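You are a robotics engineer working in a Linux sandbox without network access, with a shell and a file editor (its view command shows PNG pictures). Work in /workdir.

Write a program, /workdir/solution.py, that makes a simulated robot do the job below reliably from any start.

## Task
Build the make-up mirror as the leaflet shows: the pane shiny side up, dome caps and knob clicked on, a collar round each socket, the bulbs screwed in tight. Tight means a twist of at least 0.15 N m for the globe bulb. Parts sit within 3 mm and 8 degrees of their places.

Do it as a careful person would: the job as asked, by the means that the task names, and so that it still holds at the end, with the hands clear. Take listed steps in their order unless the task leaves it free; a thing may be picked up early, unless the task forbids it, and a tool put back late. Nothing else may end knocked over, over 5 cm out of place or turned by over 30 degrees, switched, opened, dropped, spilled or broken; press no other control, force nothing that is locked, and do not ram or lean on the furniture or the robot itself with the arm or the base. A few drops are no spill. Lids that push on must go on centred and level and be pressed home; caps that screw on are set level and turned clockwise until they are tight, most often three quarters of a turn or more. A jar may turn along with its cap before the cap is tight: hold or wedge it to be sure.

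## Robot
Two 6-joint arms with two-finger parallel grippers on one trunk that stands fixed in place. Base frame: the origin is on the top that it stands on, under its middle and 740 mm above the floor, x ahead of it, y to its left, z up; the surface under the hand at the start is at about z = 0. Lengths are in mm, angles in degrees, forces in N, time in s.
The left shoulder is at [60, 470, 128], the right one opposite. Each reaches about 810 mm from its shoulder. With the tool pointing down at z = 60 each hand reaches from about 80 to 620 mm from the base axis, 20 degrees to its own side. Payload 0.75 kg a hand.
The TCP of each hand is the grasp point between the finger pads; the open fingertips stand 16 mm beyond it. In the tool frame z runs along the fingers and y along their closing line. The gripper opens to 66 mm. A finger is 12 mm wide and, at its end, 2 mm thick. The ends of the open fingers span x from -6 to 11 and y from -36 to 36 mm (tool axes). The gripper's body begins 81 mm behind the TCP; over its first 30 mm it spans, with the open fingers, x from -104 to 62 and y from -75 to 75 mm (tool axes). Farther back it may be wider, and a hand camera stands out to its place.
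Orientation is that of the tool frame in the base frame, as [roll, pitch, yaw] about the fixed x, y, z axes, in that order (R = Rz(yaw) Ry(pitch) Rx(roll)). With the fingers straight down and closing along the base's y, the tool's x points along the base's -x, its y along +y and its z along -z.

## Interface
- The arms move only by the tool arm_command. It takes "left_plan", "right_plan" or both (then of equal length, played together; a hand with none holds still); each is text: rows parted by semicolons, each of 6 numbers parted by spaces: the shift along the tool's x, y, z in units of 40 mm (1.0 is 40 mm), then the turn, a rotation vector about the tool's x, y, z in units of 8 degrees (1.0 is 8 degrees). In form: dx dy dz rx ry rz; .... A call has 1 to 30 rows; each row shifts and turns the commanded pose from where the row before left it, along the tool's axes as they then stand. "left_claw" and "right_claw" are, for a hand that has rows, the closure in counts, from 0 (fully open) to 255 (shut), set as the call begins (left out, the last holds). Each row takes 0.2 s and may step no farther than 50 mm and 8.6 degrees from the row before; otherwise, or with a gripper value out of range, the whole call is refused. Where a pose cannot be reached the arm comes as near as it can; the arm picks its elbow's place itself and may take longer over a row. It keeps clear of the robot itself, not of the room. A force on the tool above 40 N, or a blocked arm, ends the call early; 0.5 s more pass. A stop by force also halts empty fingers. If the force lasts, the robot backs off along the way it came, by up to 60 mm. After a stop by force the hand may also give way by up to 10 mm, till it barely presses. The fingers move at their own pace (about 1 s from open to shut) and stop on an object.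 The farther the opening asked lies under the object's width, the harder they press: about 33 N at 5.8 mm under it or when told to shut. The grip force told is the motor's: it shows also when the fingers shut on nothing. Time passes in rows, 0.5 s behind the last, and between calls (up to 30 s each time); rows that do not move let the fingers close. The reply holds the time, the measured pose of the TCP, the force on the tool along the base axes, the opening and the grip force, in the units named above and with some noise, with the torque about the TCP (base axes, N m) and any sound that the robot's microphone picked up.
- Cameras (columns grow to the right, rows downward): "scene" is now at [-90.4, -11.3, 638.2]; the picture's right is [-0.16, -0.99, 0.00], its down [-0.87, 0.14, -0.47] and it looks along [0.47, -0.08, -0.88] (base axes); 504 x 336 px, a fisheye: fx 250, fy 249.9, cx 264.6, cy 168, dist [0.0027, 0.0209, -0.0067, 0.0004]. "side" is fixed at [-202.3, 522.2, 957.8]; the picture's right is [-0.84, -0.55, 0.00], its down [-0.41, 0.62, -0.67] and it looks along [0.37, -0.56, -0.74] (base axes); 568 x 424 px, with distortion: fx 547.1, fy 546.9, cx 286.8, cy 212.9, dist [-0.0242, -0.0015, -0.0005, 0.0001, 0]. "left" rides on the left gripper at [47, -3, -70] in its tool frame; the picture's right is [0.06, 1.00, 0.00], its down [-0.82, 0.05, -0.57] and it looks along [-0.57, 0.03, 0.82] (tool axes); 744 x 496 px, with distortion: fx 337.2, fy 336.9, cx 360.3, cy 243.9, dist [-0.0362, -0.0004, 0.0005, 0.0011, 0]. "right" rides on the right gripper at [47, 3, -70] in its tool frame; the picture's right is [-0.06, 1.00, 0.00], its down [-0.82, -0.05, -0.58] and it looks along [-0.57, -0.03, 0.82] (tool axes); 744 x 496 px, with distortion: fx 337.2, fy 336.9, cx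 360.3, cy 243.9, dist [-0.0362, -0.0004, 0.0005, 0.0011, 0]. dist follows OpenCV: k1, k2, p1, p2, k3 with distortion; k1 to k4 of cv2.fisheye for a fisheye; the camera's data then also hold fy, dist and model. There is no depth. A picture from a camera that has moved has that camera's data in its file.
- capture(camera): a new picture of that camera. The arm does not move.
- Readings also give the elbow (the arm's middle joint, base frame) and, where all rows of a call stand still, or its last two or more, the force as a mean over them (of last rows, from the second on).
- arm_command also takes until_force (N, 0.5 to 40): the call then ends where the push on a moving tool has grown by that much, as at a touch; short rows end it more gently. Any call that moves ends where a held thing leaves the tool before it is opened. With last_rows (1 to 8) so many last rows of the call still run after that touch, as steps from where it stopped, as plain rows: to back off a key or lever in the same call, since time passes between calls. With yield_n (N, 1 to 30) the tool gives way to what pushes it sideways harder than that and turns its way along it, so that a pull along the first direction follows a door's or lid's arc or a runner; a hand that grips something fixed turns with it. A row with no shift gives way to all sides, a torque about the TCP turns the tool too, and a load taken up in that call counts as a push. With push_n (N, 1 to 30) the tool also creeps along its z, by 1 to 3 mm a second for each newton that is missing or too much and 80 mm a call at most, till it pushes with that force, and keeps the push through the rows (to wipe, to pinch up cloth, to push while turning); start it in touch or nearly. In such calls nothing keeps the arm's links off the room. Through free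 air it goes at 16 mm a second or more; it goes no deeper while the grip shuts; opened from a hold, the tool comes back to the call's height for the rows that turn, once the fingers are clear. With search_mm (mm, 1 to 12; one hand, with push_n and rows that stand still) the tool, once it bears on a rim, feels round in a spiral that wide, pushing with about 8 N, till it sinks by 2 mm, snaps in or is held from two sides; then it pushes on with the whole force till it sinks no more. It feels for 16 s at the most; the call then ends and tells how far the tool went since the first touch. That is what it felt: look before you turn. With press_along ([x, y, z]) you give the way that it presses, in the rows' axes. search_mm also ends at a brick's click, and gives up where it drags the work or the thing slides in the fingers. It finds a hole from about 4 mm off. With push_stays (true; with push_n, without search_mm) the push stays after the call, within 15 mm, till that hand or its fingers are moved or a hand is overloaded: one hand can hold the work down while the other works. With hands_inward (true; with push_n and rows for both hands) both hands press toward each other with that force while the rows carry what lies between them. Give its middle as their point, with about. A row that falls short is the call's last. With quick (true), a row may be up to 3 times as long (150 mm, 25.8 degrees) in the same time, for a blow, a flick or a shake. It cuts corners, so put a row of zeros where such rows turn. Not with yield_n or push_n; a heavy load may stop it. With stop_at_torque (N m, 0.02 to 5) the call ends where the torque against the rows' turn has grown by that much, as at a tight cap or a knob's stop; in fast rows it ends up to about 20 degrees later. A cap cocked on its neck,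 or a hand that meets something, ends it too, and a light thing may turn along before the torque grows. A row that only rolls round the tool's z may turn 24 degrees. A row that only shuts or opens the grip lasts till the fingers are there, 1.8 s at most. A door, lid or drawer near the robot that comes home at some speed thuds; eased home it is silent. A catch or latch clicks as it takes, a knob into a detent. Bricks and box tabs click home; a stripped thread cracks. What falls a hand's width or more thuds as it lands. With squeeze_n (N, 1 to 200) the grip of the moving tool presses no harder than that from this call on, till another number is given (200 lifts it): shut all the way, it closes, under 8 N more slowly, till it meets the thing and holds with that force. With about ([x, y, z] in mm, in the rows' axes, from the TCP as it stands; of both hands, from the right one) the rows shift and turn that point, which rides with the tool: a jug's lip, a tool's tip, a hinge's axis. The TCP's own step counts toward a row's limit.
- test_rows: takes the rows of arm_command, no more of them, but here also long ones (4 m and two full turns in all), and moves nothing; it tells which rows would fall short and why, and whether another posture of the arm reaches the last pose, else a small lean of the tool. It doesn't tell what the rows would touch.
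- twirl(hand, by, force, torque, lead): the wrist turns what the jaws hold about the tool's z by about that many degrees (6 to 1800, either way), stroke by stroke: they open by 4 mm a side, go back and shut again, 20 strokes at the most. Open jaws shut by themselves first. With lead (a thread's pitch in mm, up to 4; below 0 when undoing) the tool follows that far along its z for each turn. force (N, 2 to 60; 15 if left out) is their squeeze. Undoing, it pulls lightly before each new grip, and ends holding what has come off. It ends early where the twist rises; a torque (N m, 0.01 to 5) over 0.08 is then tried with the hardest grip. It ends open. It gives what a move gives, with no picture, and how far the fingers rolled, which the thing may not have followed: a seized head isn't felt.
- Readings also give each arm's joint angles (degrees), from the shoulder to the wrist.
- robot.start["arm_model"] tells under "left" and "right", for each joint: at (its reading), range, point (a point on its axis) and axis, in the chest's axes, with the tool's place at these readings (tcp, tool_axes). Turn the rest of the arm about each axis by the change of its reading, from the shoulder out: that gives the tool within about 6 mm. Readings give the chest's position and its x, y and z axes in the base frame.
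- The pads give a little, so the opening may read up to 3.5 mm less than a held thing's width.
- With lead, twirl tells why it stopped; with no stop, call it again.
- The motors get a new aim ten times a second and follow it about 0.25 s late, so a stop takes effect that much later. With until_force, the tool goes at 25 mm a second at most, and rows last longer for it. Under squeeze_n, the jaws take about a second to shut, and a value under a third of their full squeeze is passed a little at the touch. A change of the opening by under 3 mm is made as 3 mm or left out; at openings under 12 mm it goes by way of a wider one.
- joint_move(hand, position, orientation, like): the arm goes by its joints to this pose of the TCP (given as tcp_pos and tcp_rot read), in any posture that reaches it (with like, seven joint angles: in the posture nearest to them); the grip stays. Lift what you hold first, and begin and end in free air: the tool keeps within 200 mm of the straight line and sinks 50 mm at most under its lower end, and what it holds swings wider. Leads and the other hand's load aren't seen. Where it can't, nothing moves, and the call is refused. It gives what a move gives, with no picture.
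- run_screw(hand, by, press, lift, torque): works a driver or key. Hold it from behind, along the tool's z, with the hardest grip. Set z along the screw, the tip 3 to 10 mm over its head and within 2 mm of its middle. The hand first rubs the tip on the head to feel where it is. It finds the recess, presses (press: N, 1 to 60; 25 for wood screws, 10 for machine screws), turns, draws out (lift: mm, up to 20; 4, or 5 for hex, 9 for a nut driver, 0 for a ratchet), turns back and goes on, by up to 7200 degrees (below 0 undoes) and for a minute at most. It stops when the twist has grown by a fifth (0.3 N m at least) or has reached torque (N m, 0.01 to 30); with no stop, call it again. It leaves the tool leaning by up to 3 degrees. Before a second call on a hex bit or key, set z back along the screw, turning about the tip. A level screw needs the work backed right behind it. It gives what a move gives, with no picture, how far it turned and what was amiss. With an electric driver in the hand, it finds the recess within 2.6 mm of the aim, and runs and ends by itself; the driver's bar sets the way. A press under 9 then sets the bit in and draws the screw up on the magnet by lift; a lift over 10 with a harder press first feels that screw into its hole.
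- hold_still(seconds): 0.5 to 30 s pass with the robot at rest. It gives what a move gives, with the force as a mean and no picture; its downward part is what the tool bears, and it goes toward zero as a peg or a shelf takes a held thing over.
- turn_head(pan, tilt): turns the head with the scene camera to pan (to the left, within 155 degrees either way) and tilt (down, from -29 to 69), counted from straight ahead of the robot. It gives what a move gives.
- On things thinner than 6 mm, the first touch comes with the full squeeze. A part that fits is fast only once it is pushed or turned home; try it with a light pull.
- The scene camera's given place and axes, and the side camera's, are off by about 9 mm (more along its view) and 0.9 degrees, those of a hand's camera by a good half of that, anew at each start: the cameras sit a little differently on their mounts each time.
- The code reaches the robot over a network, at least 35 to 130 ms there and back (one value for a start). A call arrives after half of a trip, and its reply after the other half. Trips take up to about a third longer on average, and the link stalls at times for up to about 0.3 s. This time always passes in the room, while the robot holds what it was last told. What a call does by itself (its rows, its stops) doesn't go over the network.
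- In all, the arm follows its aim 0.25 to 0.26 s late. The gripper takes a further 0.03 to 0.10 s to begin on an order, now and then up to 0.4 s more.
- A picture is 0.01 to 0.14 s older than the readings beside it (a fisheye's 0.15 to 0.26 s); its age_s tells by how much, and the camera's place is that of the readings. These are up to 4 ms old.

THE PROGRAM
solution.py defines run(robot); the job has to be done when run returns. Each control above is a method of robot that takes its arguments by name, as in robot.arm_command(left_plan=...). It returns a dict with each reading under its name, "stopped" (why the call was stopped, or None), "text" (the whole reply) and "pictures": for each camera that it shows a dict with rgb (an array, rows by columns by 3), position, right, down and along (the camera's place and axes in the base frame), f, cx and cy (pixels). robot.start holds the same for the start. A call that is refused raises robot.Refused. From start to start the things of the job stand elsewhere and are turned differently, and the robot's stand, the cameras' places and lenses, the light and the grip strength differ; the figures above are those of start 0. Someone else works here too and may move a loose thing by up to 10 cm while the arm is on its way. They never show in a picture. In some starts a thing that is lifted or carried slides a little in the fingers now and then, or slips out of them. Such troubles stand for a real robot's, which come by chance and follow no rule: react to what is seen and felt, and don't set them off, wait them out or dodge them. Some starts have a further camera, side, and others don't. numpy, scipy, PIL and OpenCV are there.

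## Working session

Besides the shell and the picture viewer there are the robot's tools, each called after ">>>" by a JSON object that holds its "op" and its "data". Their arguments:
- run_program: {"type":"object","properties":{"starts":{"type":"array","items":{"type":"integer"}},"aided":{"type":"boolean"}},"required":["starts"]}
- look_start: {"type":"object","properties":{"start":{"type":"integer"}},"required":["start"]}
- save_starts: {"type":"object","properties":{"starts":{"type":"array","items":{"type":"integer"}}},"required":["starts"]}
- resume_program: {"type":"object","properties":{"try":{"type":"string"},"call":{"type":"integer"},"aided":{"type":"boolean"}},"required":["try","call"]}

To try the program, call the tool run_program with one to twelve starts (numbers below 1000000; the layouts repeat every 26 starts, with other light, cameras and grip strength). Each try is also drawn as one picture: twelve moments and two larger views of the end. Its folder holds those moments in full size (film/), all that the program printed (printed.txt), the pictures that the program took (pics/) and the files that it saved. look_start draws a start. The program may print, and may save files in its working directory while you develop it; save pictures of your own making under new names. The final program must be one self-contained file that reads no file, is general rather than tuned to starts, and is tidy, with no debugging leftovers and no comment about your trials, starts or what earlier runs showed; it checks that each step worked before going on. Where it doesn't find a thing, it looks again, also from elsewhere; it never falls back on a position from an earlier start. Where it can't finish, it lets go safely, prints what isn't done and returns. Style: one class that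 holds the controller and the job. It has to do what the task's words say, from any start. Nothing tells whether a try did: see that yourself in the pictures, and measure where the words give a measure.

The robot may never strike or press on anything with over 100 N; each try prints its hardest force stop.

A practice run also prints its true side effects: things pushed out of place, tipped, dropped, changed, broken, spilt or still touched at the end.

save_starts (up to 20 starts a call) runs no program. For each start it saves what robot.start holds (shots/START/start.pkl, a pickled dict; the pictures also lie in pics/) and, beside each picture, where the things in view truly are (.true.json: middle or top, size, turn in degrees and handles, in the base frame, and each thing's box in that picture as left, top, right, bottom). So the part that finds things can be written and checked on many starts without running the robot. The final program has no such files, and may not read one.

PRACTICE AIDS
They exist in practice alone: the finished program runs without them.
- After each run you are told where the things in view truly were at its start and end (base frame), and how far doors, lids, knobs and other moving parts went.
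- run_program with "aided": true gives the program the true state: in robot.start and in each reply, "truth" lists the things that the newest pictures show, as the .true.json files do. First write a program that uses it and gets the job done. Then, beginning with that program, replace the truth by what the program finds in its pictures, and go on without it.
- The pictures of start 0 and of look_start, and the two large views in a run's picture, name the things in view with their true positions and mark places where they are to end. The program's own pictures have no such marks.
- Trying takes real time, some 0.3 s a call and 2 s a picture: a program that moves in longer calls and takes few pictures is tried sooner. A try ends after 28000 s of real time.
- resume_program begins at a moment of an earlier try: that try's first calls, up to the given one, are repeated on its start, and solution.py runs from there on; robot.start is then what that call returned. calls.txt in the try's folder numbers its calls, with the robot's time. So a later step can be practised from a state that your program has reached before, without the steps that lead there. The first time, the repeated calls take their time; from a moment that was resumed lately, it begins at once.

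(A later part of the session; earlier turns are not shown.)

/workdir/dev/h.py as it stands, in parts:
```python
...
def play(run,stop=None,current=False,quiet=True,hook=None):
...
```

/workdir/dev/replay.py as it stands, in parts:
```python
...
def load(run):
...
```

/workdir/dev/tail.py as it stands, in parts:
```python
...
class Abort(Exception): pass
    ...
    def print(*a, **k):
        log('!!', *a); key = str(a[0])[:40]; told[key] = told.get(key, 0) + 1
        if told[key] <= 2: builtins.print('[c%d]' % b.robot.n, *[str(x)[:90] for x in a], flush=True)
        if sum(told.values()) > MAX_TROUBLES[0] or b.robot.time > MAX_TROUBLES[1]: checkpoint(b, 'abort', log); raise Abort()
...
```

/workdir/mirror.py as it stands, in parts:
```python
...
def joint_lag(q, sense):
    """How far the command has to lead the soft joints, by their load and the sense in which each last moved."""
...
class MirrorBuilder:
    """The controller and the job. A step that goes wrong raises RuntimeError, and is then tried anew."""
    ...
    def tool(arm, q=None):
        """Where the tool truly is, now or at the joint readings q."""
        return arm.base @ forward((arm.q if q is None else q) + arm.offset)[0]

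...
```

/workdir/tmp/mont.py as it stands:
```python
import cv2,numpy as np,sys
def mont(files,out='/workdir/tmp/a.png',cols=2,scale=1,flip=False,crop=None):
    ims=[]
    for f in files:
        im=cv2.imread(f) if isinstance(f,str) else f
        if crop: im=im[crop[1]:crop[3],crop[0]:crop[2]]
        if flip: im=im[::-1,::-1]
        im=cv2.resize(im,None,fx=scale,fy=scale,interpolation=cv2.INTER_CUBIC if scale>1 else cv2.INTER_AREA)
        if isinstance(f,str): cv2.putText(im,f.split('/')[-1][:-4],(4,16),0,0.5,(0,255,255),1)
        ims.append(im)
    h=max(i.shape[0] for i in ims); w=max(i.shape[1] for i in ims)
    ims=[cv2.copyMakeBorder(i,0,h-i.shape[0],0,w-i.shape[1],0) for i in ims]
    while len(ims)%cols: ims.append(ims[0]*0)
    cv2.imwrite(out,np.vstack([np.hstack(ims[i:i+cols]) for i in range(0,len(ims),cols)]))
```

```bash
cd /workdir; cat src/f_bulbs.py src/g_pane.py src/z_job.py
```

```text
    # ---- Screwing the bulbs in ----

    def upright(self, arm, point):
        """Joint angles with the fingers round a globe at this point, leaning as little as the reach allows."""
        tools, leans = tool_poses(point, GLOBE_GRIP, range(0, 360, 15), np.arange(-20, 21))
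        q = self.joints(arm, tools)
        leeway = self.leeway(arm, q)[:, :5].min(1)
        q[~(leeway > 1)] = np.nan
        return q[np.where(leeway > 1, abs(leans) - leeway / 100, np.inf).argmin()]

    def screwing_stance(self, part):
        """The arm that can turn a bulb best, and the least and most roll of its wrist for a stroke.

        A leaning hand makes short strokes, over which the slope of its closing line hardly changes.
        """
        rolls, stances = np.arange(-160, 161, 10), []
        for arm in self.arms:
            q = np.c_[np.tile(self.upright(arm, self.seat_pose(part)[:3, 3])[:5], (len(rolls), 1)), rolls]
            free, tools = np.isfinite(self.crowding(arm, q, self.obstacles(skip=part), 58)), self.tool(arm, q)
            slope = np.degrees(tools[:, 2, 1])
            for i, j in itertools.combinations(range(len(rolls)), 2):
                if j - i > 4 and free[i:j + 1].all() and np.ptp(slope[i:j + 1]) < 4.5:
                    cost = 180 - lean_of(tools[0]) + 100 / (j - i) + max(45 - q[0, 2], 0) / 10 + self.effort(arm.q, q).min() / 4
                    stances.append(Record(cost=cost, arm=arm, least=rolls[i], most=rolls[j]))
        if not stances:
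            raise RuntimeError("no hand has room to turn the bulb")
        return cheapest(stances)

    def measure_globe(self, arm, part):
        """Where the globe of a bulb in a socket is; its height is recorded."""
        view = self.look(arm)
        frame = self.measure_frame(view)
        start = frame @ shift(*SOCKETS[part.seat], part.height)
        seen = best_fit([fit(view, body_traces, lifted(start, up), (2, 2, 4, 0, 0, 0), (10, 6, 3, 2, 2)) for up in (0, -4, -8, 4)])
        if seen.share < 0.5 or norm((seen.pose - start)[:2, 3]) > 12:
            if sample(view.masks["white"], project(view, ring(12, start[:3, 3]))[None]).mean() < 0.5:
                self.unfit(part)
            raise RuntimeError("the bulb is not seen to stand in its socket")
        part.height = carry(inv(frame), seen.pose[:3, 3])[2]
        return seen.pose[:3, 3]

    def roll(self, arm, to, step, lead=0, **options):
        turn = to - arm.q[5]
        count = int(abs(turn) / step) + 1
        return self.command(arm, np.tile((0, 0, lead * turn / 360 / 40 / count, 0, 0, turn / 8 / count), (count, 1)), **options)

    def tighten(self, arm):
        """Turn on in small steps; true once the bulb resists with the twist that makes it tight."""
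        for _ in range(15):
            if arm.q[5] > arm.range[1, 5] - 3:
                break
            reply = self.command(arm, np.array([(0, 0, 0, 0, 0, 1.5 / 8)] + [np.zeros(6)] * 2))
            if -self.tool(arm)[:3, 2] @ reply[arm.name + "_ft_torque"] > TIGHT:
                return True
        return False

    def grip_globe(self, arm, squeeze):
        self.set_fingers(arm, 0, squeeze_n=squeeze)
        self.set_fingers(arm, 0)
        return self.holds(arm, BULB)

    def screw_in(self, part):
        """Take a bulb that stands in its socket from above, and turn it stroke by stroke until it is tight.

        One that has jammed before it was home is turned back first.
        """
        stance = self.screwing_stance(part)
        arm, first = stance.arm, stance.most if part.tries else stance.least

        def around(globe):
            return np.r_[self.upright(arm, globe)[:5], first]

        self.park(self.other(arm))
        self.travel(arm, around(self.seat_pose(part)[:3, 3] + (0, 0, HOVER)), OPEN_WIDTH)
        self.settle(arm, self.tool(arm, around(self.measure_globe(arm, part) + (0, 0, 12))), GLOBE_GRIP, 2.5, 4)
        self.settle(arm, self.tool(arm, around(self.measure_globe(arm, part))), GLOBE_GRIP, 0.6, 1.5)
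        if part.tries and self.grip_globe(arm, 25):
            self.roll(arm, stance.least, 12, THREAD_PITCH)
        tight, squeeze = False, 12
        for _ in range(int(1500 / (stance.most - stance.least)) + 2):
            if not self.grip_globe(arm, squeeze):
                break
            if self.roll(arm, stance.most, 12, THREAD_PITCH, stop_at_torque=0.15)["stopped"]:
                tight, squeeze = self.tighten(arm), squeeze + 8
            self.set_fingers(arm, 56)
            if tight:
                break
            self.roll(arm, stance.least, 23)
        self.rise(arm, 30, OPEN_WIDTH)
        self.measure_globe(arm, part)
        self.rise(arm, 25)
        part.done, part.tries = tight and part.height < BULB.seated + 2.5, part.tries + tight
        if not part.done:
            raise RuntimeError("the bulb is not yet screwed home")

    # ---- The pane ----

    def find_pane(self):
        """Look at the pane from above and fit its outline."""
        expected = self.pane if self.pane is not None else self.rest
        if expected is None:
            self.find_large_things()
            raise RuntimeError("the pane is not to be seen")
        arm = self.nearest_arm(expected[:3, 3])
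        self.park(self.other(arm))
        view = self.look_at(arm, expected[:3, 3], 340)
        self.observe(view)
        around = self.hiding(view, map(block_points, self.frame_blocks()[:1]), 1)
        rough = search_from_above(around, 1 - 2 * view.masks["green"], REST_TOP + PANE_THICKNESS, PANE_HALF,
                                  bearing(expected[:3, 0]) + np.arange(-45, 45, 5))[0]
        starts = [M @ pose(spin(2, turn)) for M in (expected, lifted(rough, REST_TOP)) for turn in (0, 90)]
        seen = max((fit(view, pane_traces, start, (20, 20, 1, 0, 0, 5), (24, 16, 10, 6, 4, 2, 2)) for start in starts),
                   key=lambda result: result.count)
        if seen.share < 0.6 or seen.whole < 0.4:
            raise RuntimeError("the pane is not where it was")
        self.pane = self.rest = seen.pose

    def taking_poses(self, hold):
        """Before the pane, with a finger under its edge, and with the fingers about to close on the tilted pane."""
        edge = self.pane @ hold.edge
        before, under = (pane_hold(edge @ shift(x, 0, -5), hold.slew, hold.flip, 24, OPEN_WIDTH) for x in (-45, 0))
        return np.array([before, under, pane_hold(hinged(edge, hold.half + 42, 16), hold.slew, hold.flip)])

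    def over_pins(self, hold, height):
        """The pane's pose, tilted, with its far holes this high over the standoffs."""
        seat = self.frame @ pose(spin(2, hold.turn), np.r_[PANE_SEAT, STANDOFF_TOP + height])
        return hinged(seat @ hold.edge, hold.span, hold.tilt) @ inv(hold.edge)

    def leaving_poses(self, hold):
        """Openings and tool poses that let the pane's near edge slide down the lower finger."""
        edge = self.frame @ pose(spin(2, hold.turn), np.r_[PANE_SEAT, STANDOFF_TOP]) @ hold.edge
        height = min(hold.span * np.sin(np.radians(hold.tilt)), 29)
        return [(width, pane_hold(edge @ shift(x, 0, z), hold.slew, hold.flip, tilt, width, depth))
                for width, x, z, tilt, depth in ((22, 2, height, 30, 28), (42, 1, 16, 42, 24), (42, -26, 16, 42, 24))]

    def carrying_way(self, arm, grip, start, end):
        """Joint angles that take the pane up, across and down, clear of things; None if there is no such way."""
        blocks, inward = self.obstacles(skip="pane"), unit((arm.base - end)[:3, 3] * (1, 1, 0))
        for up, back in itertools.product((35, 20, 60), (0, 30, 60)):
            top = max(start[2, 3], end[2, 3]) + up
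            above = [lifted(M, top - M[2, 3]) for M in (start, end)]
            corners = [start, above[0]] + [pose(at=back * inward) @ M for M in above if back] + [above[1], end]
            way = np.vstack([self.line(arm, a, b) for a, b in zip(corners, corners[1:])])
            if abs(np.diff(way, axis=0)).max() < 20:
                if self.gaps(arm, way[4:], blocks, PANE_THICKNESS, Record(kind=None, grip=grip)).min() > 3:
                    return way
        return None

    def pane_holds(self, arm, slews, places):
        """Ways to hold the pane by an edge, to lift it off its rest and to lower it on the pins, with their costs."""
        blocks, holds = self.obstacles(skip="pane"), []
        for side, along, slew, flip in itertools.product(range(4), places, slews, (-1, 1)):
            half = PANE_HALF[side % 2]
            hold = Record(arm=arm, edge=pose(spin(2, 90 * side)) @ shift(-half, along, 0), half=half, span=2 * half - 19,
                          slew=slew, flip=flip, tries=0)
            hold.grip = inv(pane_hold(hold.edge, slew, flip))
            off_balance = abs(hold.grip[0, 3] - 4)
            taking = self.taking_poses(hold)
            if off_balance > 45 or np.isnan(self.joints(arm, taking)).any():
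                continue
            cost = self.best(arm, taking, blocks, OPEN_WIDTH, up=30).mean() + off_balance / 12 + abs(slew) / 30
            for turn, tilt in itertools.product((0, 180), (10, 13, 16)) if np.isfinite(cost) else []:
                way = Record(**vars(hold), turn=turn, tilt=tilt)
                tool = self.over_pins(way, 7) @ inv(way.grip)
                way.cost = cost + tilt / 3 + self.best(arm, tool[None], blocks, PANE_THICKNESS, up=30)[0]
                for width, tool in self.leaving_poses(way) if np.isfinite(way.cost) else []:
                    way.cost += self.best(arm, tool[None], blocks, width, up=15)[0] / 3
                holds += [way] * int(np.isfinite(way.cost))
        return holds

    def pane_plan(self):
        for slews, places in (range(-45, 46, 15), (0, -20, 20, -38, 38)), (range(-50, 51, 5), range(-48, 49, 8)):
            holds = [hold for arm in self.arms for hold in self.pane_holds(arm, slews, places)]
            for hold in sorted(holds, key=lambda hold: hold.cost):
                ends = self.taking_poses(hold)[-1], self.over_pins(hold, 30) @ inv(hold.grip)
                if self.carrying_way(hold.arm, hold.grip, *ends) is not None:
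                    return hold
        raise RuntimeError("no way is found to take the pane to the frame")

    def take_pane(self, hold):
        arm = hold.arm
        self.park(self.other(arm))
        self.travel(arm, self.joints(arm, lifted(self.taking_poses(hold)[0], 30)), OPEN_WIDTH)
        seen = fit(self.look(arm), pane_traces, self.pane, (3, 3, 2, 0.2, 0.2, 0.7), (14, 8, 4, 2, 2))
        if seen.share < 0.5:
            raise RuntimeError("the pane is not where it was")
        self.pane = flat(seen.pose, seen.pose[2, 3])
        before, under, closing = self.taking_poses(hold)
        self.settle(arm, before, (0, 0, 0), 3, 1.5)
        self.glide(arm, under, pace=0.25)
        self.settle(arm, closing, (0, 0, 0), 2)
        self.set_fingers(arm, 0, squeeze_n=FULL_SQUEEZE)
        if not self.holds(arm, None):
            self.set_fingers(arm, OPEN_WIDTH)
            self.glide(arm, under)
            self.glide(arm, before)
            raise RuntimeError("the fingers did not close on the pane")
        arm.held, self.pane = Record(kind=None, grip=hold.grip, hold=hold), None

    def measure_pane(self, arm, view):
        """Find the held pane against the frame in the other hand's view; gives its pose."""
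        if not self.holds(arm, None):
            raise RuntimeError("the pane has slipped out")
        tool, start = self.tool(arm), self.load_pose(arm)
        view = self.hiding(view, [ball(radius, carry(tool, point)) for *point, radius in gripper_balls(arm.width)], 8)
        seen = fit(view, pane_traces, start, (8, 8, 4, 0.03, 0.03, 3), (20, 14, 8, 5, 3, 2, 2), start)
        if seen.share < 0.45 or seen.whole < 0.3:
            raise RuntimeError("the pane is not seen well in the fingers")
        outline = carry(seen.pose, np.c_[np.sign(HOLES) * PANE_HALF, np.zeros(4)])
        frame = self.measure_frame(view, [outline])
        arm.held.grip = inv(tool) @ self.frame @ inv(frame) @ seen.pose
        return self.load_pose(arm)

    def set_pane(self, arm):
        """Thread the far holes on their pins while the other hand's camera watches, then let the near edge down."""
        hold, watcher = arm.held.hold, self.other(arm)
        way = self.carrying_way(arm, arm.held.grip, self.tool(arm), self.over_pins(hold, 30) @ inv(arm.held.grip))
        if way is None:
            raise RuntimeError("the pane cannot be carried to the frame")
        self.drive(arm, way, pace=0.4)
        far = HOLES[carry(inv(hold.edge), np.c_[HOLES, np.zeros(4)])[:, 0] > hold.half]
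        far = np.c_[far, np.zeros(2)]
        pins = PIN_TOP - STANDOFF_TOP
        self.pane = self.load_pose(arm)
        try:
            view = self.look_at(watcher, carry(self.over_pins(hold, pins), far.mean(0) * 0.5), 300)
        finally:
            self.pane = None
        for height in pins + 10, pins + 3, pins + 3, pins + 3, pins + 3:
            off = carry(self.measure_pane(arm, view), far) - carry(self.over_pins(hold, pins + 3), far)
            if norm(off[:, :2], axis=1).max() < 0.9 and abs(off[:, 2]).max() < 2:
                break
            self.settle(arm, self.over_pins(hold, height) @ inv(arm.held.grip), carry(arm.held.grip, far.mean(0)), 0.5, 1)
            view = self.look(watcher)
        for _ in range(2):
            self.glide(arm, self.over_pins(hold, pins - 8) @ inv(arm.held.grip), pace=0.05)
        off = carry(self.measure_pane(arm, self.look(watcher)), far) - carry(self.over_pins(hold, pins), far)
        if norm(off[:, :2], axis=1).max() > 3 or off[:, 2].mean() > -1:
            raise RuntimeError("the pane's holes have missed the pins")
        arm.held, self.pane = None, self.frame @ shift(*PANE_SEAT, STANDOFF_TOP)
        for width, tool in self.leaving_poses(hold):
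            self.set_fingers(arm, width)
            self.glide(arm, tool, pace=0.2)
        self.rise(arm, 40)
        self.park(watcher)

    def inspect_pane(self):
        """Look at the pane on the frame; it is fitted if all its holes are down on their studs."""
        arm = self.nearest_arm(self.pane[:3, 3])
        self.park(self.other(arm))
        view = self.look_at(arm, self.on_frame(PANE_SEAT, STANDOFF_TOP), 300, (60, 70, 50, 80, 40))
        seat = self.measure_frame(view) @ shift(*PANE_SEAT, STANDOFF_TOP)
        seen = best_fit([fit(view, pane_traces, lifted(seat, up), (4, 4, 6, 3, 3, 2), (14, 8, 5, 3, 2, 2)) for up in (0, 7, 14)])
        if seen.share < 0.55:
            raise RuntimeError("the pane is not seen on the frame")
        holes = np.c_[HOLES, np.zeros(4)]
        if norm(carry(seen.pose, holes) - carry(seat, holes), axis=1).max() > 4:
            raise RuntimeError("the pane is not down on its standoffs")
        self.pane_fitted = True

    def fit_pane(self):
        """Take one step toward fitting the pane."""
        if self.holder():
            self.set_pane(self.holder())
        elif self.pane is not None and self.pane[2, 3] > STANDOFF_TOP - 5:
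            self.inspect_pane()
        else:
            self.find_pane()
            self.take_pane(self.pane_plan())

    # ---- The job ----

    def prepare(self):
        """Find the large things, calibrate both arms and look the table over."""
        for arm in self.arms:
            self.park(arm)
        if not self.left.calibrated:
            self.find_large_things()
        for arm in self.arms:
            if not arm.calibrated:
                self.calibrate(arm)
                if self.rack is not None and arm is self.nearest_arm(self.rack[:3, 3]):
                    self.glance(arm, self.rack[:3, 3], 330)
                self.survey(arm)
                self.park(arm)

    def search(self, places, everywhere):
        """Look for missing parts at these places, and then over the whole table, each time from other sides."""
        turn = (90, -90, 0)[self.searches % 3]
        for place in places:
            arm = self.nearest_arm(place)
            if self.missing():
                self.park(self.other(arm))
                self.glance(arm, place, 330, True, turn if everywhere else None)
        for arm in self.arms if everywhere else []:
            if self.missing():
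                self.park(self.other(arm))
                self.survey(arm, True, turn)
        self.searches += everywhere

    def frame_places(self):
        return [self.on_frame((x, 0), BOARD_TOP) for x in (-110, 110)]

    def unfinished(self, kind):
        return len(kind.seats) - sum(part.kind is kind and part.done for part in self.fitted)

    def fit_next(self, kind):
        """Take one step toward fitting all parts of a kind."""
        arm, lay = self.holder(), None
        if arm is None:
            for part in self.fitted:
                if not part.done:
                    return self.finish(part)
            if not any(part.kind is kind for part in self.loose) and self.searches < 6:
                self.search(self.frame_places(), True)
            plan = self.plan(kind)
            arm, lay = plan.grasp.arm, plan.lay
            if not self.pick(plan.grasp):
                return
        arm.held.tries += 1
        place = None if lay or arm.held.tries > 3 else self.insertion(arm, arm.held, arm.held.grip)
        if place:
            self.insert(arm, place)
        else:
            self.lay_down(arm, lay or self.place_to_lay(arm))

    def finish(self, part):
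        if part.kind is BULB:
            return self.screw_in(part)
        point = self.seat_pose(part)[:3, 3]
        arm = self.nearest_arm(point)
        self.park(self.other(arm))
        self.inspect(arm, self.look_at(arm, point, 190, (60, 50, 70, 40)), part)

    def place_to_lay(self, arm):
        part = Record(kind=arm.held.kind, pose=self.load_pose(arm))
        lay = self.laying(arm, part, arm.held.grip, self.relay_places(part))
        if lay is None:
            raise RuntimeError("no place is found to lay the %s down" % part.kind.name)
        return lay

    def recover(self):
        """After a trouble: get clear, see what is still held, find the frame if it has moved, and look for what is lost."""
        arm = self.busy
        place = self.tool(arm)[:3, 3]
        if arm.held and not self.holds(arm, arm.held.kind):
            arm.held = None
        if place[2] < 200:
            self.rise(arm, 40)
        if self.frame_in_doubt:
            self.find_frame_again(self.other(self.holder()) if self.holder() else self.nearest_arm(self.frame[:3, 3]))
        if self.holder() is None and self.right.calibrated:
            self.search([place * (1, 1, 0)] + self.frame_places(), False)

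    def attempt(self, step):
        """Run a step. If it goes wrong, say so and keep later plans away from where the hand was."""
        try:
            step()
            return True
        except (RuntimeError, self.robot.Refused) as trouble:
            print(trouble)
            self.shunned.append(self.tool(self.busy))
            return False

    def persist(self, step, done, tries):
        """Repeat a step until it is done; false if that takes too many tries."""
        for _ in range(tries):
            if not done() and not self.attempt(step):
                self.attempt(self.recover)
        return done()

    def build(self):
        going = self.persist(self.prepare, lambda: self.right.calibrated, 4)
        going = going and self.persist(self.fit_pane, lambda: self.pane_fitted, 8)
        for kind in KINDS:
            going = going and self.persist(lambda: self.fit_next(kind), lambda: not self.unfinished(kind), 4 * len(kind.seats) + 10)
        arm = self.holder()
        if arm and arm.held.kind:
            self.persist(lambda: self.lay_down(arm, self.place_to_lay(arm)), lambda: arm.held is None, 3)
        for arm in self.arms:
            self.attempt(lambda: self.park(arm))
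        left = ["the pane"] * (not self.pane_fitted) + ["%d %s" % (self.unfinished(kind), kind.name) for kind in KINDS
                                                        if self.unfinished(kind)]
        print("Not fitted: " + ", ".join(left) if left else "The mirror is built.")


def run(robot):
    MirrorBuilder(robot).build()
```

```bash
cd /workdir; cat dev/tail.py exp/full.py exp/pane.py dev/p1.py dev/tr.sh dev/ed.py
```

```text
import pickle, time as _time, traceback, os
np.set_printoptions(precision=2, suppress=True, linewidth=200)
cv2.setNumThreads(1)
class Rec:
    def __init__(s, robot):
        s.r = robot; s.start = robot.start; s.Refused = robot.Refused; s.n = 0; s.time = robot.start['time']; s.pics = 0
        s.f = open('log.pkl', 'wb'); s.dump(('start', {}, robot.start))
    def dump(s, e):
        n, k, r = e; r = dict(r)
        if r.get('pictures'): r['pictures'] = {c: dict(p, rgb=cv2.imencode('.png', p['rgb'], [cv2.IMWRITE_PNG_COMPRESSION, 1])[1] if n == 'start' else None) for c, p in r['pictures'].items()}
        pickle.dump((n, k, r), s.f); s.f.flush()
    def __getattr__(s, n):
        f = getattr(s.r, n)
        def g(**k):
            try: r = f(**k)
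            except s.Refused as e:
                s.dump((n, k, dict(refused=str(e)))); raise
            s.n += 1; s.time = r.get('time', s.time); s.pics += n == 'capture'; s.last = r; s.dump((n, k, r)); return r
        return g
def state(b):
    d = {k: v for k, v in vars(b).items() if k != 'robot'}
    return d
def checkpoint(b, name, log=None):
    class P(pickle.Pickler):
        def persistent_id(s, o):
            for i, k in enumerate(KINDS):
                if o is k: return i
    P(open(name + '.ck', 'wb')).dump(state(b)); log('checkpoint', name) if log else say(b, 'checkpoint', name)
def restore(b, path):
    class U(pickle.Unpickler):
        def persistent_load(s, i): return KINDS[i]
    vars(b).update(U(open(path, 'rb')).load())
def say(b, *a):
    print('[%d c%d p%d]' % (b.robot.time, b.robot.n, b.robot.pics), *a, flush=True)
def parts(b):
    return ' '.join('%s(%.0f,%.0f,%.0f%s)' % (p.kind.name[:4], *p.pose[:3, 3], '|%.0f' % lean_of(p.pose) if lean_of(p.pose) > 1 else '') for p in sorted(b.loose, key=lambda p: p.kind.name))
def brief(b, arm, r):
    import re
    t = [l for l in r['text'].split('\n') if not re.match(r'(left|right)[_ ](tcp|force|ft|grip|grasp|joint|elbow|mean)|chest|head|time', l)]
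    return 'F %s w %.1f %s' % (np.array(r.get(arm.name + '_mean force', r[arm.name + '_force'])), arm.width, ' '.join(t)[:260])
def where(b, arm, seat):
    return carry(b.tool(arm), arm.held.grip[:3, 3]) - b.on_frame(arm.held.kind.seats[seat])
def resumed(robot, path):
    b = object.__new__(MirrorBuilder); restore(b, '/workdir/runs/' + path + '.ck'); b.robot = Rec(robot)
    b.left, b.right = b.arms
    b.read(robot.start if 'left_tcp_pos' in robot.start else robot.hold_still(seconds=0.5)); return b
class Abort(Exception): pass
MAX_TROUBLES = [14, 2600]
def traced(b):
    """Write a trace of the steps into trace.txt; print only troubles."""
    global print
    import builtins
    T = open('trace.txt', 'w'); B = MirrorBuilder
    def log(*a): builtins.print('[%d c%d]' % (b.robot.time, b.robot.n), *a, file=T, flush=True)
    told = {}
    def print(*a, **k):
        log('!!', *a); key = str(a[0])[:40]; told[key] = told.get(key, 0) + 1
        if told[key] <= 2: builtins.print('[c%d]' % b.robot.n, *[str(x)[:90] for x in a], flush=True)
        if sum(told.values()) > MAX_TROUBLES[0] or b.robot.time > MAX_TROUBLES[1]: checkpoint(b, 'abort', log); raise Abort()
    def wrap(name, text):
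        f = getattr(B, name)
        def g(s, *a, **k):
            r = f(s, *a, **k)
            try: log(name, text(r, *a, **k))
            except Exception as e: log(name, 'log error', repr(e))
            return r
        setattr(B, name, g)
    def rel(arm):
        p = b.load_pose(arm)[:3, 3]
        if arm.held.kind is None: return p
        d = [p - b.on_frame(x) for x in arm.held.kind.seats]; return min(d, key=norm)
    tl = lambda T_: 180 - lean_of(T_)
    wrap('plan', lambda r, kind: '%s %s at %s lean %.0f tilt %.0f cost %.1f %s' % (kind.name, r.grasp.arm.name, r.grasp.part.pose[:3, 3].round(), lean_of(r.grasp.part.pose), tl(r.grasp.tool), r.cost, 'relay %s' % r.lay.place.pose[:3, 3] if r.lay else ''))
    wrap('pick', lambda r, g: '%s w %.1f' % (r, g.arm.width))
    wrap('measure_grip', lambda r, arm, v: '%s %s' % (arm.held.grip[:3, 3], arm.held.grip[:3, 2]))
    wrap('measure_frame', lambda r, *a: '%s %.2f' % (r[:3, 3], bearing(r[:3, 0])))
    wrap('track', lambda r, v, kind, *a: 'n %d share %.2f z %.1f lean %.1f' % (r.count, r.share, r.pose[2, 3], lean_of(r.pose)))
    wrap('settle', lambda r, arm, goal, point, *a: carry(b.tool(arm), point) - carry(goal, point))
    wrap('press', lambda r, arm, f, n, **k: '%s %s %s %s' % (f, k or '', rel(arm) if arm.held else b.tool(arm)[:3, 3], brief(b, arm, r)))
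    wrap('measure_globe', lambda r, arm, part: '%s h %.1f' % (r - b.on_frame(SOCKETS[part.seat]), part.height))
    wrap('roll', lambda r, arm, *a, **k: '%.0f %s tz %.2f' % (arm.q[5], r['stopped'] and r['stopped'][:50], r[arm.name + '_ft_torque'][2]))
    wrap('tighten', lambda r, arm: '%s %.1f %s' % (r, arm.q[5], b.robot.last[arm.name + '_ft_torque']))
    wrap('screwing_stance', lambda r, part: '%s seat %d cost %.1f %d..%d' % (r.arm.name, part.seat, r.cost, r.least, r.most))
    wrap('inspect', lambda r, arm, v, part: '%s %d done %s' % (part.kind.name, part.seat, part.done))
    wrap('insert', lambda r, arm, place: 'DONE seat %d' % place.seat); wrap('screw_in', lambda r, part: 'DONE')
    wrap('find_frame_again', lambda r, arm: '%s %.1f' % (b.frame[:3, 3], bearing(b.frame[:3, 0])))
    wrap('find_pane', lambda r: '%s %.1f' % (b.pane[:3, 3], bearing(b.pane[:3, 0])))
    wrap('pane_plan', lambda h: 'side %.0f t %.0f slew %d flip %d turn %d tilt %d c %.1f' % (bearing(h.edge[:3, 0]), inv(h.edge)[1, 3], h.slew, h.flip, h.turn, h.tilt, h.cost))
    wrap('take_pane', lambda r, h: 'w %.1f' % h.arm.width)
    wrap('measure_pane', lambda r, arm, v: 'grip change %s far holes %s F %s' % (untwist(inv(arm.held.hold.grip) @ arm.held.grip), np.array([h_ - s_ for h_ in carry(r, np.c_[HOLES, np.zeros(4)]) for s_ in [min((b.on_frame(x) for x in STUDS), key=lambda s_: norm(s_ - h_))] if h_[2] < r[2, 3]]).ravel(), b.robot.last.get(arm.name + '_force')))
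    wrap('inspect_pane', lambda r: 'DONE')
    wrap('search', lambda r, *a: parts(b)); wrap('prepare', lambda r: parts(b))
    wrap('calibrate', lambda r, arm: '%s %s %s' % (arm.name, untwist(inv(arm.shoulder) @ arm.base), arm.offset))
    f = B.persist; count = [0]
    def persist(s, *a, **k):
        checkpoint(b, 'step%d' % count[0], log); count[0] += 1
        return f(s, *a, **k)
    B.persist = persist
    return log
def run(robot):
    b = MirrorBuilder(Rec(robot)); traced(b)
    try: b.build()
    except Abort: pass
    except Exception: traceback.print_exc()
def run(robot):
    b = MirrorBuilder(Rec(robot)); log = traced(b); MAX_TROUBLES[:] = 4, 500
    try:
        b.persist(b.prepare, lambda: b.right.calibrated, 4); b.persist(b.fit_pane, lambda: b.pane_fitted, 6); checkpoint(b, 'end', log)
        print(b.pane_fitted, [k.name for k in b.missing()])
    except Abort: pass
    except Exception: traceback.print_exc()
import sys,pickle,time; sys.path[:0]=['/workdir/tmp','/workdir']; from truth import truth
from mirror import *
cv2.setNumThreads(1)
np.set_printoptions(precision=1,suppress=True,linewidth=200)
def world(s):
    d=pickle.load(open(f'/workdir/shots/{s}/start.pkl','rb'))
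    class R:
        start=d
        def turn_head(s,**k): return d
        def capture(s,camera): return d
    b=MirrorBuilder(R()); b.find_large_things()
    for a in b.arms: a.q=a.home.copy()
    for t in truth(s):
        c=np.array(t['centre']); n=t['name']
        if n=='mirror frame': b.frame=pose(spin(2,t['yaw']),c*(1,1,0))
        elif n=='mirror pane': b.pane=b.rest=pose(spin(2,t['yaw']),(c[0],c[1],30))
        elif n=='globe bulb':
            if c[2]>40: M=shift(c[0],c[1],66)
            else: R_=spin(2,t['yaw']+180); M=pose(R_@spin(1,74),c*(1,1,0)+R_[:,0]*17+(0,0,22.5))
            b.loose.append(Record(kind=BULB,pose=M,doubt=500))
        else:
            k={'socket collar':COLLAR,'dome cap':CAP,'dimmer knob':KNOB}.get(n)
            if k: b.loose.append(Record(kind=k,pose=shift(c[0],c[1],0),doubt=500))
    return b
tilt=lambda T:180-lean_of(T)
if __name__=='__main__':
  mode=sys.argv[1]
  for s in map(int,sys.argv[2:]):
    b=world(s); t=time.time(); out='%d n%d fr(%.0f,%.0f|%.0f)'%(s,len(b.loose),*b.frame[:2,3],bearing(b.frame[:3,0]))
    if 'p' in mode:
      try:
        h=b.pane_plan(); out+=' pane(%.0f,%.0f|%.0f) %s side%.0f t%.0f slew%d flip%d turn%d tilt%d c%.1f %.0fs'%(*b.pane[:2,3],bearing(b.pane[:3,0]),h.arm.name[0],bearing(h.edge[:3,0]),(inv(h.edge))[1,3],h.slew,h.flip,h.turn,h.tilt,h.cost,time.time()-t)
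      except RuntimeError as e: out+=' PANE FAIL pane(%.0f,%.0f|%.0f)'%(*b.pane[:2,3],bearing(b.pane[:3,0]))
    b.pane_fitted=True; b.place_frame(b.frame)
    for kind in KINDS if 'k' in mode else []:
        out+=' |'
        for i in range(14):
            if not b.open_seats(kind) or not any(p.kind is kind for p in b.loose): break
            try: p=b.plan(kind)
            except RuntimeError: out+=' FAIL%s seats%s'%([tuple(map(int,x.pose[:2,3])) for x in b.loose if x.kind is kind],b.open_seats(kind)); break
            g=p.grasp; b.forget(g.part); a=g.arm; a.q=b.joints(a,g.tool)
            if p.lay: b.loose.append(Record(kind=kind,pose=p.lay.place.pose,doubt=500)); out+=' %s>(%.0f,%.0f)'%(a.name[0],*p.lay.place.pose[:2,3])
            else:
                pl=b.insertion(a,g.part,g.grip); r=Record(kind=kind,seat=pl.seat,height=kind.seated,done=True,tries=0); out+=' %s%.0f:%.0f'%(a.name[0],tilt(pl.tool),p.cost); b.fitted.append(r)
                if kind is BULB:
                    try: r.height=99; st=b.screwing_stance(r); out+='/%s%d%s'%(st.arm.name[0],tilt(b.tool(st.arm,b.upright(st.arm,b.seat_pose(r)[:3,3]))),'' if st.most-st.least==320 else '[%d]'%(st.most-st.least)); r.height=91
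                    except RuntimeError: out+='/NOSCREW'
            for a in b.arms: a.q=a.home.copy()
    print(out,'%.0fs'%(time.time()-t),flush=True)
#!/bin/bash
# tr.sh run from to [exclude]
X=${4:-settle\\|roll\\|search}
awk -v a=$2 -v b=$3 '{split($2,c,"[c\\]]"); if (c[2]+0>=a && c[2]+0<=b) print}' /workdir/runs/$1/trace.txt | grep -v "^\[[0-9]* c[0-9]*\] \($X\)" | sed 's/the \(right\|left\) tool went since the first touch//; s/stopped in row//; s/  */ /g; s/^\[[0-9]* /[/' | cut -c1-${W:-125}
def edit(p,*pairs):
    p='/workdir/src/'+p if '/' not in p else p
    s=open(p).read()
    for a,b in zip(pairs[::2],pairs[1::2]):
        assert s.count(a)==1,(p,a,s.count(a)); s=s.replace(a,b)
    open(p,'w').write(s)
def between(p,a,b,new):
    p='/workdir/src/'+p if '/' not in p else p
    s=open(p).read(); assert s.count(a)==1,(a,s.count(a)); i=s.index(a); j=s.index(b,i+1) if b else len(s)
    open(p,'w').write(s[:i]+new+s[j:])
```

```bash
cd /workdir; grep -n "off its goal" runs/017_start37/trace.txt | head; W=200 dev/tr.sh 017_start37 0 200 search | sed -n 1,40p; cat dev/h.py; cat dev/replay.py | head -40
```

```text
13:[149 c82] !! the left arm stays 6 mm off its goal
16:[162 c92] !! the left arm stays 4 mm off its goal
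[c0] checkpoint step0
[c21] calibrate left [-3.41 12.96 0.25 0.33 -0.02 0.08] [ 0. 0.06 -0.1 1.97 -0.07 -0.53]
[c56] calibrate right [ 3.12 19.84 -0.36 -0.32 0.04 1.85] [ 0. -0.02 -0.14 -4.89 -0.38 0.08]
[c63] prepare bulb(463,-250,66|3) bulb(390,-250,66|3) bulb(535,-243,23|70) bulb(462,-325,66) bulb(433,-439,23|68) bulb(550,-431,23|70) coll(247,-445,-0) coll(237,-180,-1) coll(314,-201,-1) coll(241,-2
[c63] checkpoint step1
[c65] find_pane [435.25 391.25 30.43] 81.5
[c65] pane_plan side 180 t 48 slew 35 flip -1 turn 0 tilt 16 c 19.1
[c69] settle [ 0.55 -0.3 0.27]
[c71] settle [ 0.86 -0.75 -1.02]
[c72] take_pane w 5.1
[c76] measure_frame [299.83 27.37 0.04] -7.66
[c76] measure_pane grip change [ 1.64 4.66 -1.8 0.05 0.09 0.28] far holes [ 1.01 4.09 67.7 1.52 4.01 69.37] F None
[c82] !! the left arm stays 6 mm off its goal
[c86] measure_frame [299.95 27.28 0.27] -7.64
[c86] measure_pane grip change [ 2.33 4.63 -2.6 0.08 0.22 -0. ] far holes [-0.98 1.29 81.13 0.66 1.06 81.02] F None
[c92] !! the left arm stays 4 mm off its goal
[c96] measure_frame [300.04 27.54 0.04] -7.65
[c96] measure_pane grip change [ 2.72 4.45 -2.23 0.1 0.32 -0.26] far holes [ 1.81 0.17 83.4 2.16 0.12 82.06] F None
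[c102] settle [-0.13 0.09 -0.3 ]
[c103] measure_frame [299.62 27.24 0.11] -7.65
[c103] measure_pane grip change [ 1.46 4.47 -1.26 0.12 0.41 0.29] far holes [-0.6 -0.1 72.43 -1.98 0.08 72.31] F None
[c108] settle [0.06 0.15 0.45]
[c109] measure_frame [299.87 27.28 0.11] -7.64
[c109] measure_pane grip change [ 1.57 4.48 -1.07 0.16 0.51 0.23] far holes [-0.46 0.22 66.14 0.14 0.14 65.42] F None
[c112] measure_frame [299.63 27.35 0.3 ] -7.66
[c112] measure_pane grip change [ 1.25 4.16 -0.91 0.19 0.61 0.19] far holes [ 0.28 0.63 51.83 0.9 0.55 51.61] F None
[c122] measure_frame [301.59 25.4 0.05] -7.68
[c122] inspect_pane DONE
[c122] checkpoint end
[c122] !! True []
"""harness: b,views = play(run, until=call)  -- replays a run with its own (or the current) code"""
import sys,types,io,contextlib,re; sys.path.insert(0,'/workdir/dev')
from replay import *
from numpy.linalg import inv,norm
def play(run,stop=None,current=False,quiet=True,hook=None):
    src=open(f'/workdir/runs/{run}/solution.py').read()
    if current: src=open('/workdir/mirror.py').read()+'\n'+(src[src.index('import pickle, time as _time'):] if 'import pickle, time as _time' in src else '')
    m=types.ModuleType('m'); exec(compile(src,'sol','exec'),vars(m)); R=Replay(run,stop); m.Rec=lambda r:r; m.checkpoint=lambda *a:None; import os; os.chdir('/workdir/tmp')
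    box=m.Record(views=[],b=None,m=m,R=R)
    look=m.MirrorBuilder.look
    def look2(s,arm,*a,**k):
        v=look(s,arm,*a,**k); box.b=s; v.n=R.n; v.file=R.file; v.arm=arm; v.grip=arm.held and arm.held.grip.copy(); v.frame=s.frame; box.views=box.views[-3:]+[v]; return v
    m.MirrorBuilder.look=look2
    if hook: hook(m,box)
    with contextlib.redirect_stdout(io.StringIO() if quiet else sys.stdout),contextlib.redirect_stderr(io.StringIO() if quiet else sys.stderr):
        try: m.run(R)
        except End as e: box.end=str(e)
    return box
def show(m,v,items,zoom=2,reach=2,around=None,size=300):
    im=cv2.resize(np.clip(v.image[...,::-1]-6,0,255).astype(np.uint8),None,fx=zoom,fy=zoom,interpolation=cv2.INTER_CUBIC)
    for tr,M in items:
      for points,ahead,away,colour in tr(v,M):
        if not len(points): continue
        at=m.project(v,points,M); normal=m.unit(m.project(v,ahead,M)-at)@[[0,-1],[1,0]]; normal*=np.sign((normal*(m.project(v,away,M)-at)).sum(1))[:,None]
        f,c=m.find_edges(v,at,normal,colour,reach); d=((f-at)*normal).sum(1); free=m.in_view(v,at)
        for a,dd,cc,fr in zip(at,d,c,free):
            if fr: cv2.circle(im,tuple(int(x*zoom+(zoom-1)/2+.5) for x in a),2 if zoom>1 else 1,(255,0,0) if not cc else (0,255,0) if abs(dd)<.9 else (0,0,255),-1)
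    if around is not None:
        c=(m.project(v,np.asarray(around,float))*zoom).astype(int); im=im[max(c[1]-size,0):c[1]+size,max(c[0]-size,0):c[0]+size]
    return im
import sys,pickle,glob,cv2,numpy as np; sys.path[:0]=['/workdir/tmp','/workdir']
from mont import mont
np.set_printoptions(precision=2,suppress=True,linewidth=200)
def load(run):
    f=open(f'/workdir/runs/{run}/log.pkl','rb'); L=[]
    while True:
        try: L.append(pickle.load(f))
        except EOFError: break
    pics=sorted(glob.glob(f'/workdir/runs/{run}/pics/*.png'),key=lambda p:int(p.split('/')[-1].split('_')[0]))
    n=sum(e[0]=='capture' for e in L); pics=pics[len(pics)-n:]; i=0
    for name,k,r in L:
        if name=='capture': r['file']=pics[i]; i+=1
        if name=='start':
            for p in r.get('pictures',{}).values(): p['rgb']=cv2.imdecode(p['rgb'],1)
    return L
class End(BaseException): pass
class Replay:
    class Refused(Exception): pass
    def __init__(s,run,stop=None): s.L=load(run); s.start=s.L[0][2]; s.n=0; s.time=0; s.pics=0; s.stop=stop
    def __getattr__(s,name):
        def g(**k):
            s.n+=1
            if s.n>=len(s.L) or s.n==s.stop: raise End('end')
            n,kk,r=s.L[s.n]
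            if name=='arm_command' and n=='capture': s.n-=1; return s.cmd
            while name=='capture' and n=='arm_command' and s.n+1<len(s.L): s.n+=1; s.cmd=r; n,kk,r=s.L[s.n]
            if n=='arm_command': s.cmd=r
            if n!=name: raise End(f'diverged at {s.n}: {name} vs {n}')
            if 'refused' in r: raise s.Refused(r['refused'])
            s.time=r.get('time',s.time); s.last=r
            if n=='capture':
                s.pics+=1; s.file=r['file']; c=kk['camera']; return dict(r,pictures={c:dict(r['pictures'][c],rgb=cv2.imread(r['file'])[...,::-1].copy())})
            return r
        return g
def draw(m,view,items,zoom=1,hidden=True):
    im=np.clip(view.image[...,::-1]-6,0,255).astype(np.uint8).copy()
    if hidden: cv2.drawContours(im,cv2.findContours(view.hidden,cv2.RETR_LIST,cv2.CHAIN_APPROX_NONE)[0],-1,(255,0,255),1)
    im=cv2.resize(im,None,fx=zoom,fy=zoom,interpolation=cv2.INTER_CUBIC)
    for traces,M,col in items:
        for t in traces(view,M):
```

```bash
cd /workdir/dev; cat > s1.py <<'E'
from h import *
rows=[]
def hook(m,box):
    d=m.MirrorBuilder.drive
    def drive(s,arm,goals,*a,**k):
        q0=arm.q.copy(); s0=arm.sense.copy(); r=d(s,arm,goals,*a,**k); g=np.atleast_2d(goals)[-1]
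        if 76<box.R.n<93: print(box.R.n,'want',g-q0,'err',arm.q-g,'tcp',(s.tool(arm)-s.tool(arm,g))[:3,3],file=sys.__stdout__)
        return r
    m.MirrorBuilder.drive=drive
b=play('017_start37',95,hook=hook); print(b.b.left.q, b.m.joint_lag(b.b.left.q,np.ones(6))-b.m.joint_lag(b.b.left.q,np.zeros(6)))
E
python s1.py
```

```text
77 want [-0.21  0.1  -0.2  -0.91 -0.21 -0.23] err [ 0.08  0.01 -0.04  0.39 -0.1  -0.21] tcp [ 0.88  0.62 -1.22]
78 want [-0.08 -0.01  0.04 -0.39  0.1   0.21] err [ 0.07  0.25 -0.54 -0.23  0.22 -0.19] tcp [0.86 0.24 0.66]
79 want [-0.07 -0.25  0.54  0.23 -0.22  0.19] err [-0.19 -0.21  0.72 -0.09 -0.34  0.09] tcp [-1.79 -1.39 -0.85]
80 want [ 0.19  0.21 -0.72  0.09  0.34 -0.09] err [-0.03 -0.32 -0.07 -0.06 -0.11 -0.14] tcp [ 0.08 -0.66  3.05]
81 want [0.03 0.32 0.07 0.06 0.11 0.14] err [-0.01  0.14  0.41  0.24  0.21  0.48] tcp [-1.08  1.24 -3.1 ]
82 want [ 0.01 -0.14 -0.41 -0.24 -0.21 -0.48] err [ 0.03  0.11 -1.88 -0.18  0.14 -0.86] tcp [ 2.59 -1.47  6.33]
83 want [ 0.02 -2.01 -3.71 -2.59  1.82 -6.02] err [ 0.11 -0.7   3.05  0.49 -0.63  1.47] tcp [-1.36  1.52 -6.83]
84 want [-0.15  2.16  2.25  1.97 -1.08  4.66] err [-0.1  -0.28 -0.31 -0.12  0.39 -0.26] tcp [-0.97  0.1   4.26]
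85 want [ 0.55 -0.02  0.02  0.1   0.3   0.33] err [-0.19  0.    0.22  0.35 -0.09  0.14] tcp [ 0.51 -0.18 -1.29]
87 want [ 0.13 -0.14  2.08  0.64 -1.12  1.74] err [ 0.04  0.17 -0.72 -0.19  0.21 -0.45] tcp [ 0.98 -0.1   1.88]
88 want [-0.04 -0.17  0.72  0.19 -0.21  0.45] err [ 0.05  0.15  0.56  0.08 -0.3   0.4 ] tcp [-0.    0.13 -3.81]
89 want [-0.05 -0.15 -0.56 -0.08  0.3  -0.4 ] err [ 0.05 -0.   -0.32  0.1   0.05 -0.13] tcp [0.78 0.24 0.89]
90 want [-0.05  0.    0.32 -0.1  -0.05  0.13] err [0.03 0.01 0.19 0.05 0.05 0.1 ] tcp [-0.17  0.57 -0.81]
91 want [-0.03 -0.01 -0.19 -0.05 -0.05 -0.1 ] err [ 0.    0.02 -1.47 -0.27  0.11 -1.  ] tcp [ 1.95 -1.48  5.95]
92 want [-0.   -0.02  1.47  0.27 -0.11  1.  ] err [-0.04 -0.07  1.17  0.3  -0.3   0.75] tcp [-1.52  0.57 -4.7 ]
[-33.17  59.74  40.45 -72.48 114.37  28.84] [0.08 0.82 0.35 0.12 0.13 0.15]
```

```bash
cd /workdir/dev; cat > s2.py <<'E'
from replay import *
L=load('017_start37')
for i in range(75,97):
    n,k,r=L[i]
    pl=k.get('left_plan'); rows=np.array([[float(x) for x in p.split()] for p in pl.split(';')]) if pl else None
    print(i,n,k.get('camera',''),r.get('time'),np.delete(r['left_joint angles'],2) if 'left_joint angles' in r else None, r.get('left_tcp_pos'),len(rows) if pl else '', (rows.sum(0)*[40,40,40,8,8,8]) if pl else '')
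print(L[91][2]['text'])
E
python s2.py
```

```text
75 arm_command  140.9 [ 33.2  61.4  39.5  71.3 114.8 -28.9] [378.6, 56.0, 121.1]  
76 capture right None None None  
77 arm_command  142.4 [ 33.3  61.5  39.4  71.8 114.4 -28.5] [378.5, 53.6, 122.2] 4 [-4.46 -5.05  0.68  0.46 -0.55  0.69]
78 arm_command  143.7 [ 33.4  61.8  38.6  72.4 114.8 -28.4] [378.5, 53.3, 124.1] 4 [1.89 0.27 1.77 0.86 0.28 0.06]
79 arm_command  145.0 [ 33.6  61.3  40.   72.3 114.2 -28.7] [375.9, 51.6, 122.6] 3 [ -2.9  -12.17  -1.64  -1.26  -0.24   1.18]
80 arm_command  146.3 [ 33.5  61.3  39.2  72.3 114.5 -28.5] [377.7, 52.4, 126.5] 4 [ 2.85 10.9  -1.92  0.36  0.26 -0.87]
81 arm_command  147.7 [ 33.4  61.7  39.7  72.  114.8 -29.1] [376.6, 54.2, 120.3] 4 [ 2.65  4.95  1.38  0.54  0.17 -0.53]
82 arm_command  149.1 [ 33.4  61.6  37.5  72.4 114.8 -27.8] [380.1, 51.7, 129.8] 4 [ -7.28 -18.75  -4.63  -1.29  -0.85   1.92]
83 arm_command  150.6 [ 33.3  58.9  36.7  74.5 115.9 -23.2] [378.6, 53.8, 163.0] 5 [ -6.48 -38.88  -8.21   0.15   0.43   0.06]
84 arm_command  153.0 [ 33.5  60.8  38.7  72.6 115.2 -27.7] [376.6, 53.3, 133.7] 9 [ 8.07 49.18 11.9   1.04  0.48 -1.79]
85 arm_command  154.3 [ 33.5  60.8  38.7  72.6 115.2 -27.7] [376.6, 53.3, 133.3]  
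86 capture right None None None  
87 arm_command  155.8 [ 33.3  60.8  40.1  72.2 114.3 -29. ] [377.7, 53.4, 126.0] 4 [-0.44 -4.55 -2.49 -0.96 -0.96  1.15]
88 arm_command  157.0 [ 33.3  60.8  41.4  71.9 113.8 -29.9] [376.8, 53.5, 120.3] 3 [ 0.58  1.32  2.58  0.06  0.14 -0.07]
89 arm_command  158.3 [ 33.3  60.7  40.4  71.9 114.2 -29.3] [377.5, 53.7, 125.0] 4 [-1.84 -6.89 -1.68 -0.14  0.28  0.67]
90 arm_command  159.5 [ 33.4  60.7  41.   71.9 114.1 -29.5] [376.6, 54.0, 123.3] 3 [ 0.99  3.19  1.97  0.44 -0.19 -0.41]
91 arm_command  160.7 [ 33.4  60.7  39.4  72.2 114.1 -28.5] [378.6, 52.1, 130.1] 3 [-2.21 -2.8  -1.03 -0.42 -0.11  0.41]
92 arm_command  162.0 [ 33.4  60.6  41.9  71.7 113.8 -30.2] [375.3, 53.9, 119.4] 4 [ 5.08  7.94  3.16  0.59  0.31 -0.79]
93 arm_command  163.6 [ 33.5  58.6  39.1  74.1 115.6 -24.4] [375.0, 54.0, 156.1] 5 [ -7.83 -41.9   -8.73   0.02   0.24   0.47]
94 arm_command  165.9 [ 33.2  59.8  40.3  72.5 114.5 -28.8] [378.2, 54.7, 135.3] 9 [ 7.36 42.65  5.88  0.21 -0.37 -1.1 ]
95 arm_command  167.1 [ 33.2  59.9  40.3  72.5 114.4 -28.8] [378.2, 54.7, 135.0]  
96 capture right None None None  
time: 160.7
left_tcp_pos: [378.6, 52.1, 130.1]
left_tcp_rot: [-101.9, 11.4, 116.8]
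left_force: [6.9, -4.7, -6.5]
left_mean force: [2.07, -0.95, -6.99]
left_ft_torque: [0.14, -0.28, -0.06]
left_gripper_width: 5.1
left_grasp_force: 31.0
left_joint angles: [33.4, 60.7, 0.0, 39.4, 72.2, 114.1, -28.5]
left_elbow: [303.1, 309.8, 222.9]
right_tcp_pos: [241.2, 5.3, 289.8]
right_tcp_rot: [-175.6, -12.5, 43.9]
right_force: [-1.2, -2.7, -0.7]
right_mean force: [-0.79, -2.8, -1.27]
right_ft_torque: [-0.07, -0.04, -0.07]
right_gripper_width: 65.9
right_grasp_force: 0.0
right_joint angles: [69.7, 26.0, 0.0, 41.9, -1.5, 98.9, -155.1]
right_elbow: [123.9, -296.0, 371.1]
left joints allow a turn about the tool's z of: [140.0, -200.0]
chest position: [-0.0, -0.2, 127.9]
chest axes: [[1.0, 0.0, 0.0], [0.0, 1.0, 0.0], [0.0, 0.0, 1.0]]
head pan, tilt: [0.0, 58.0]
```

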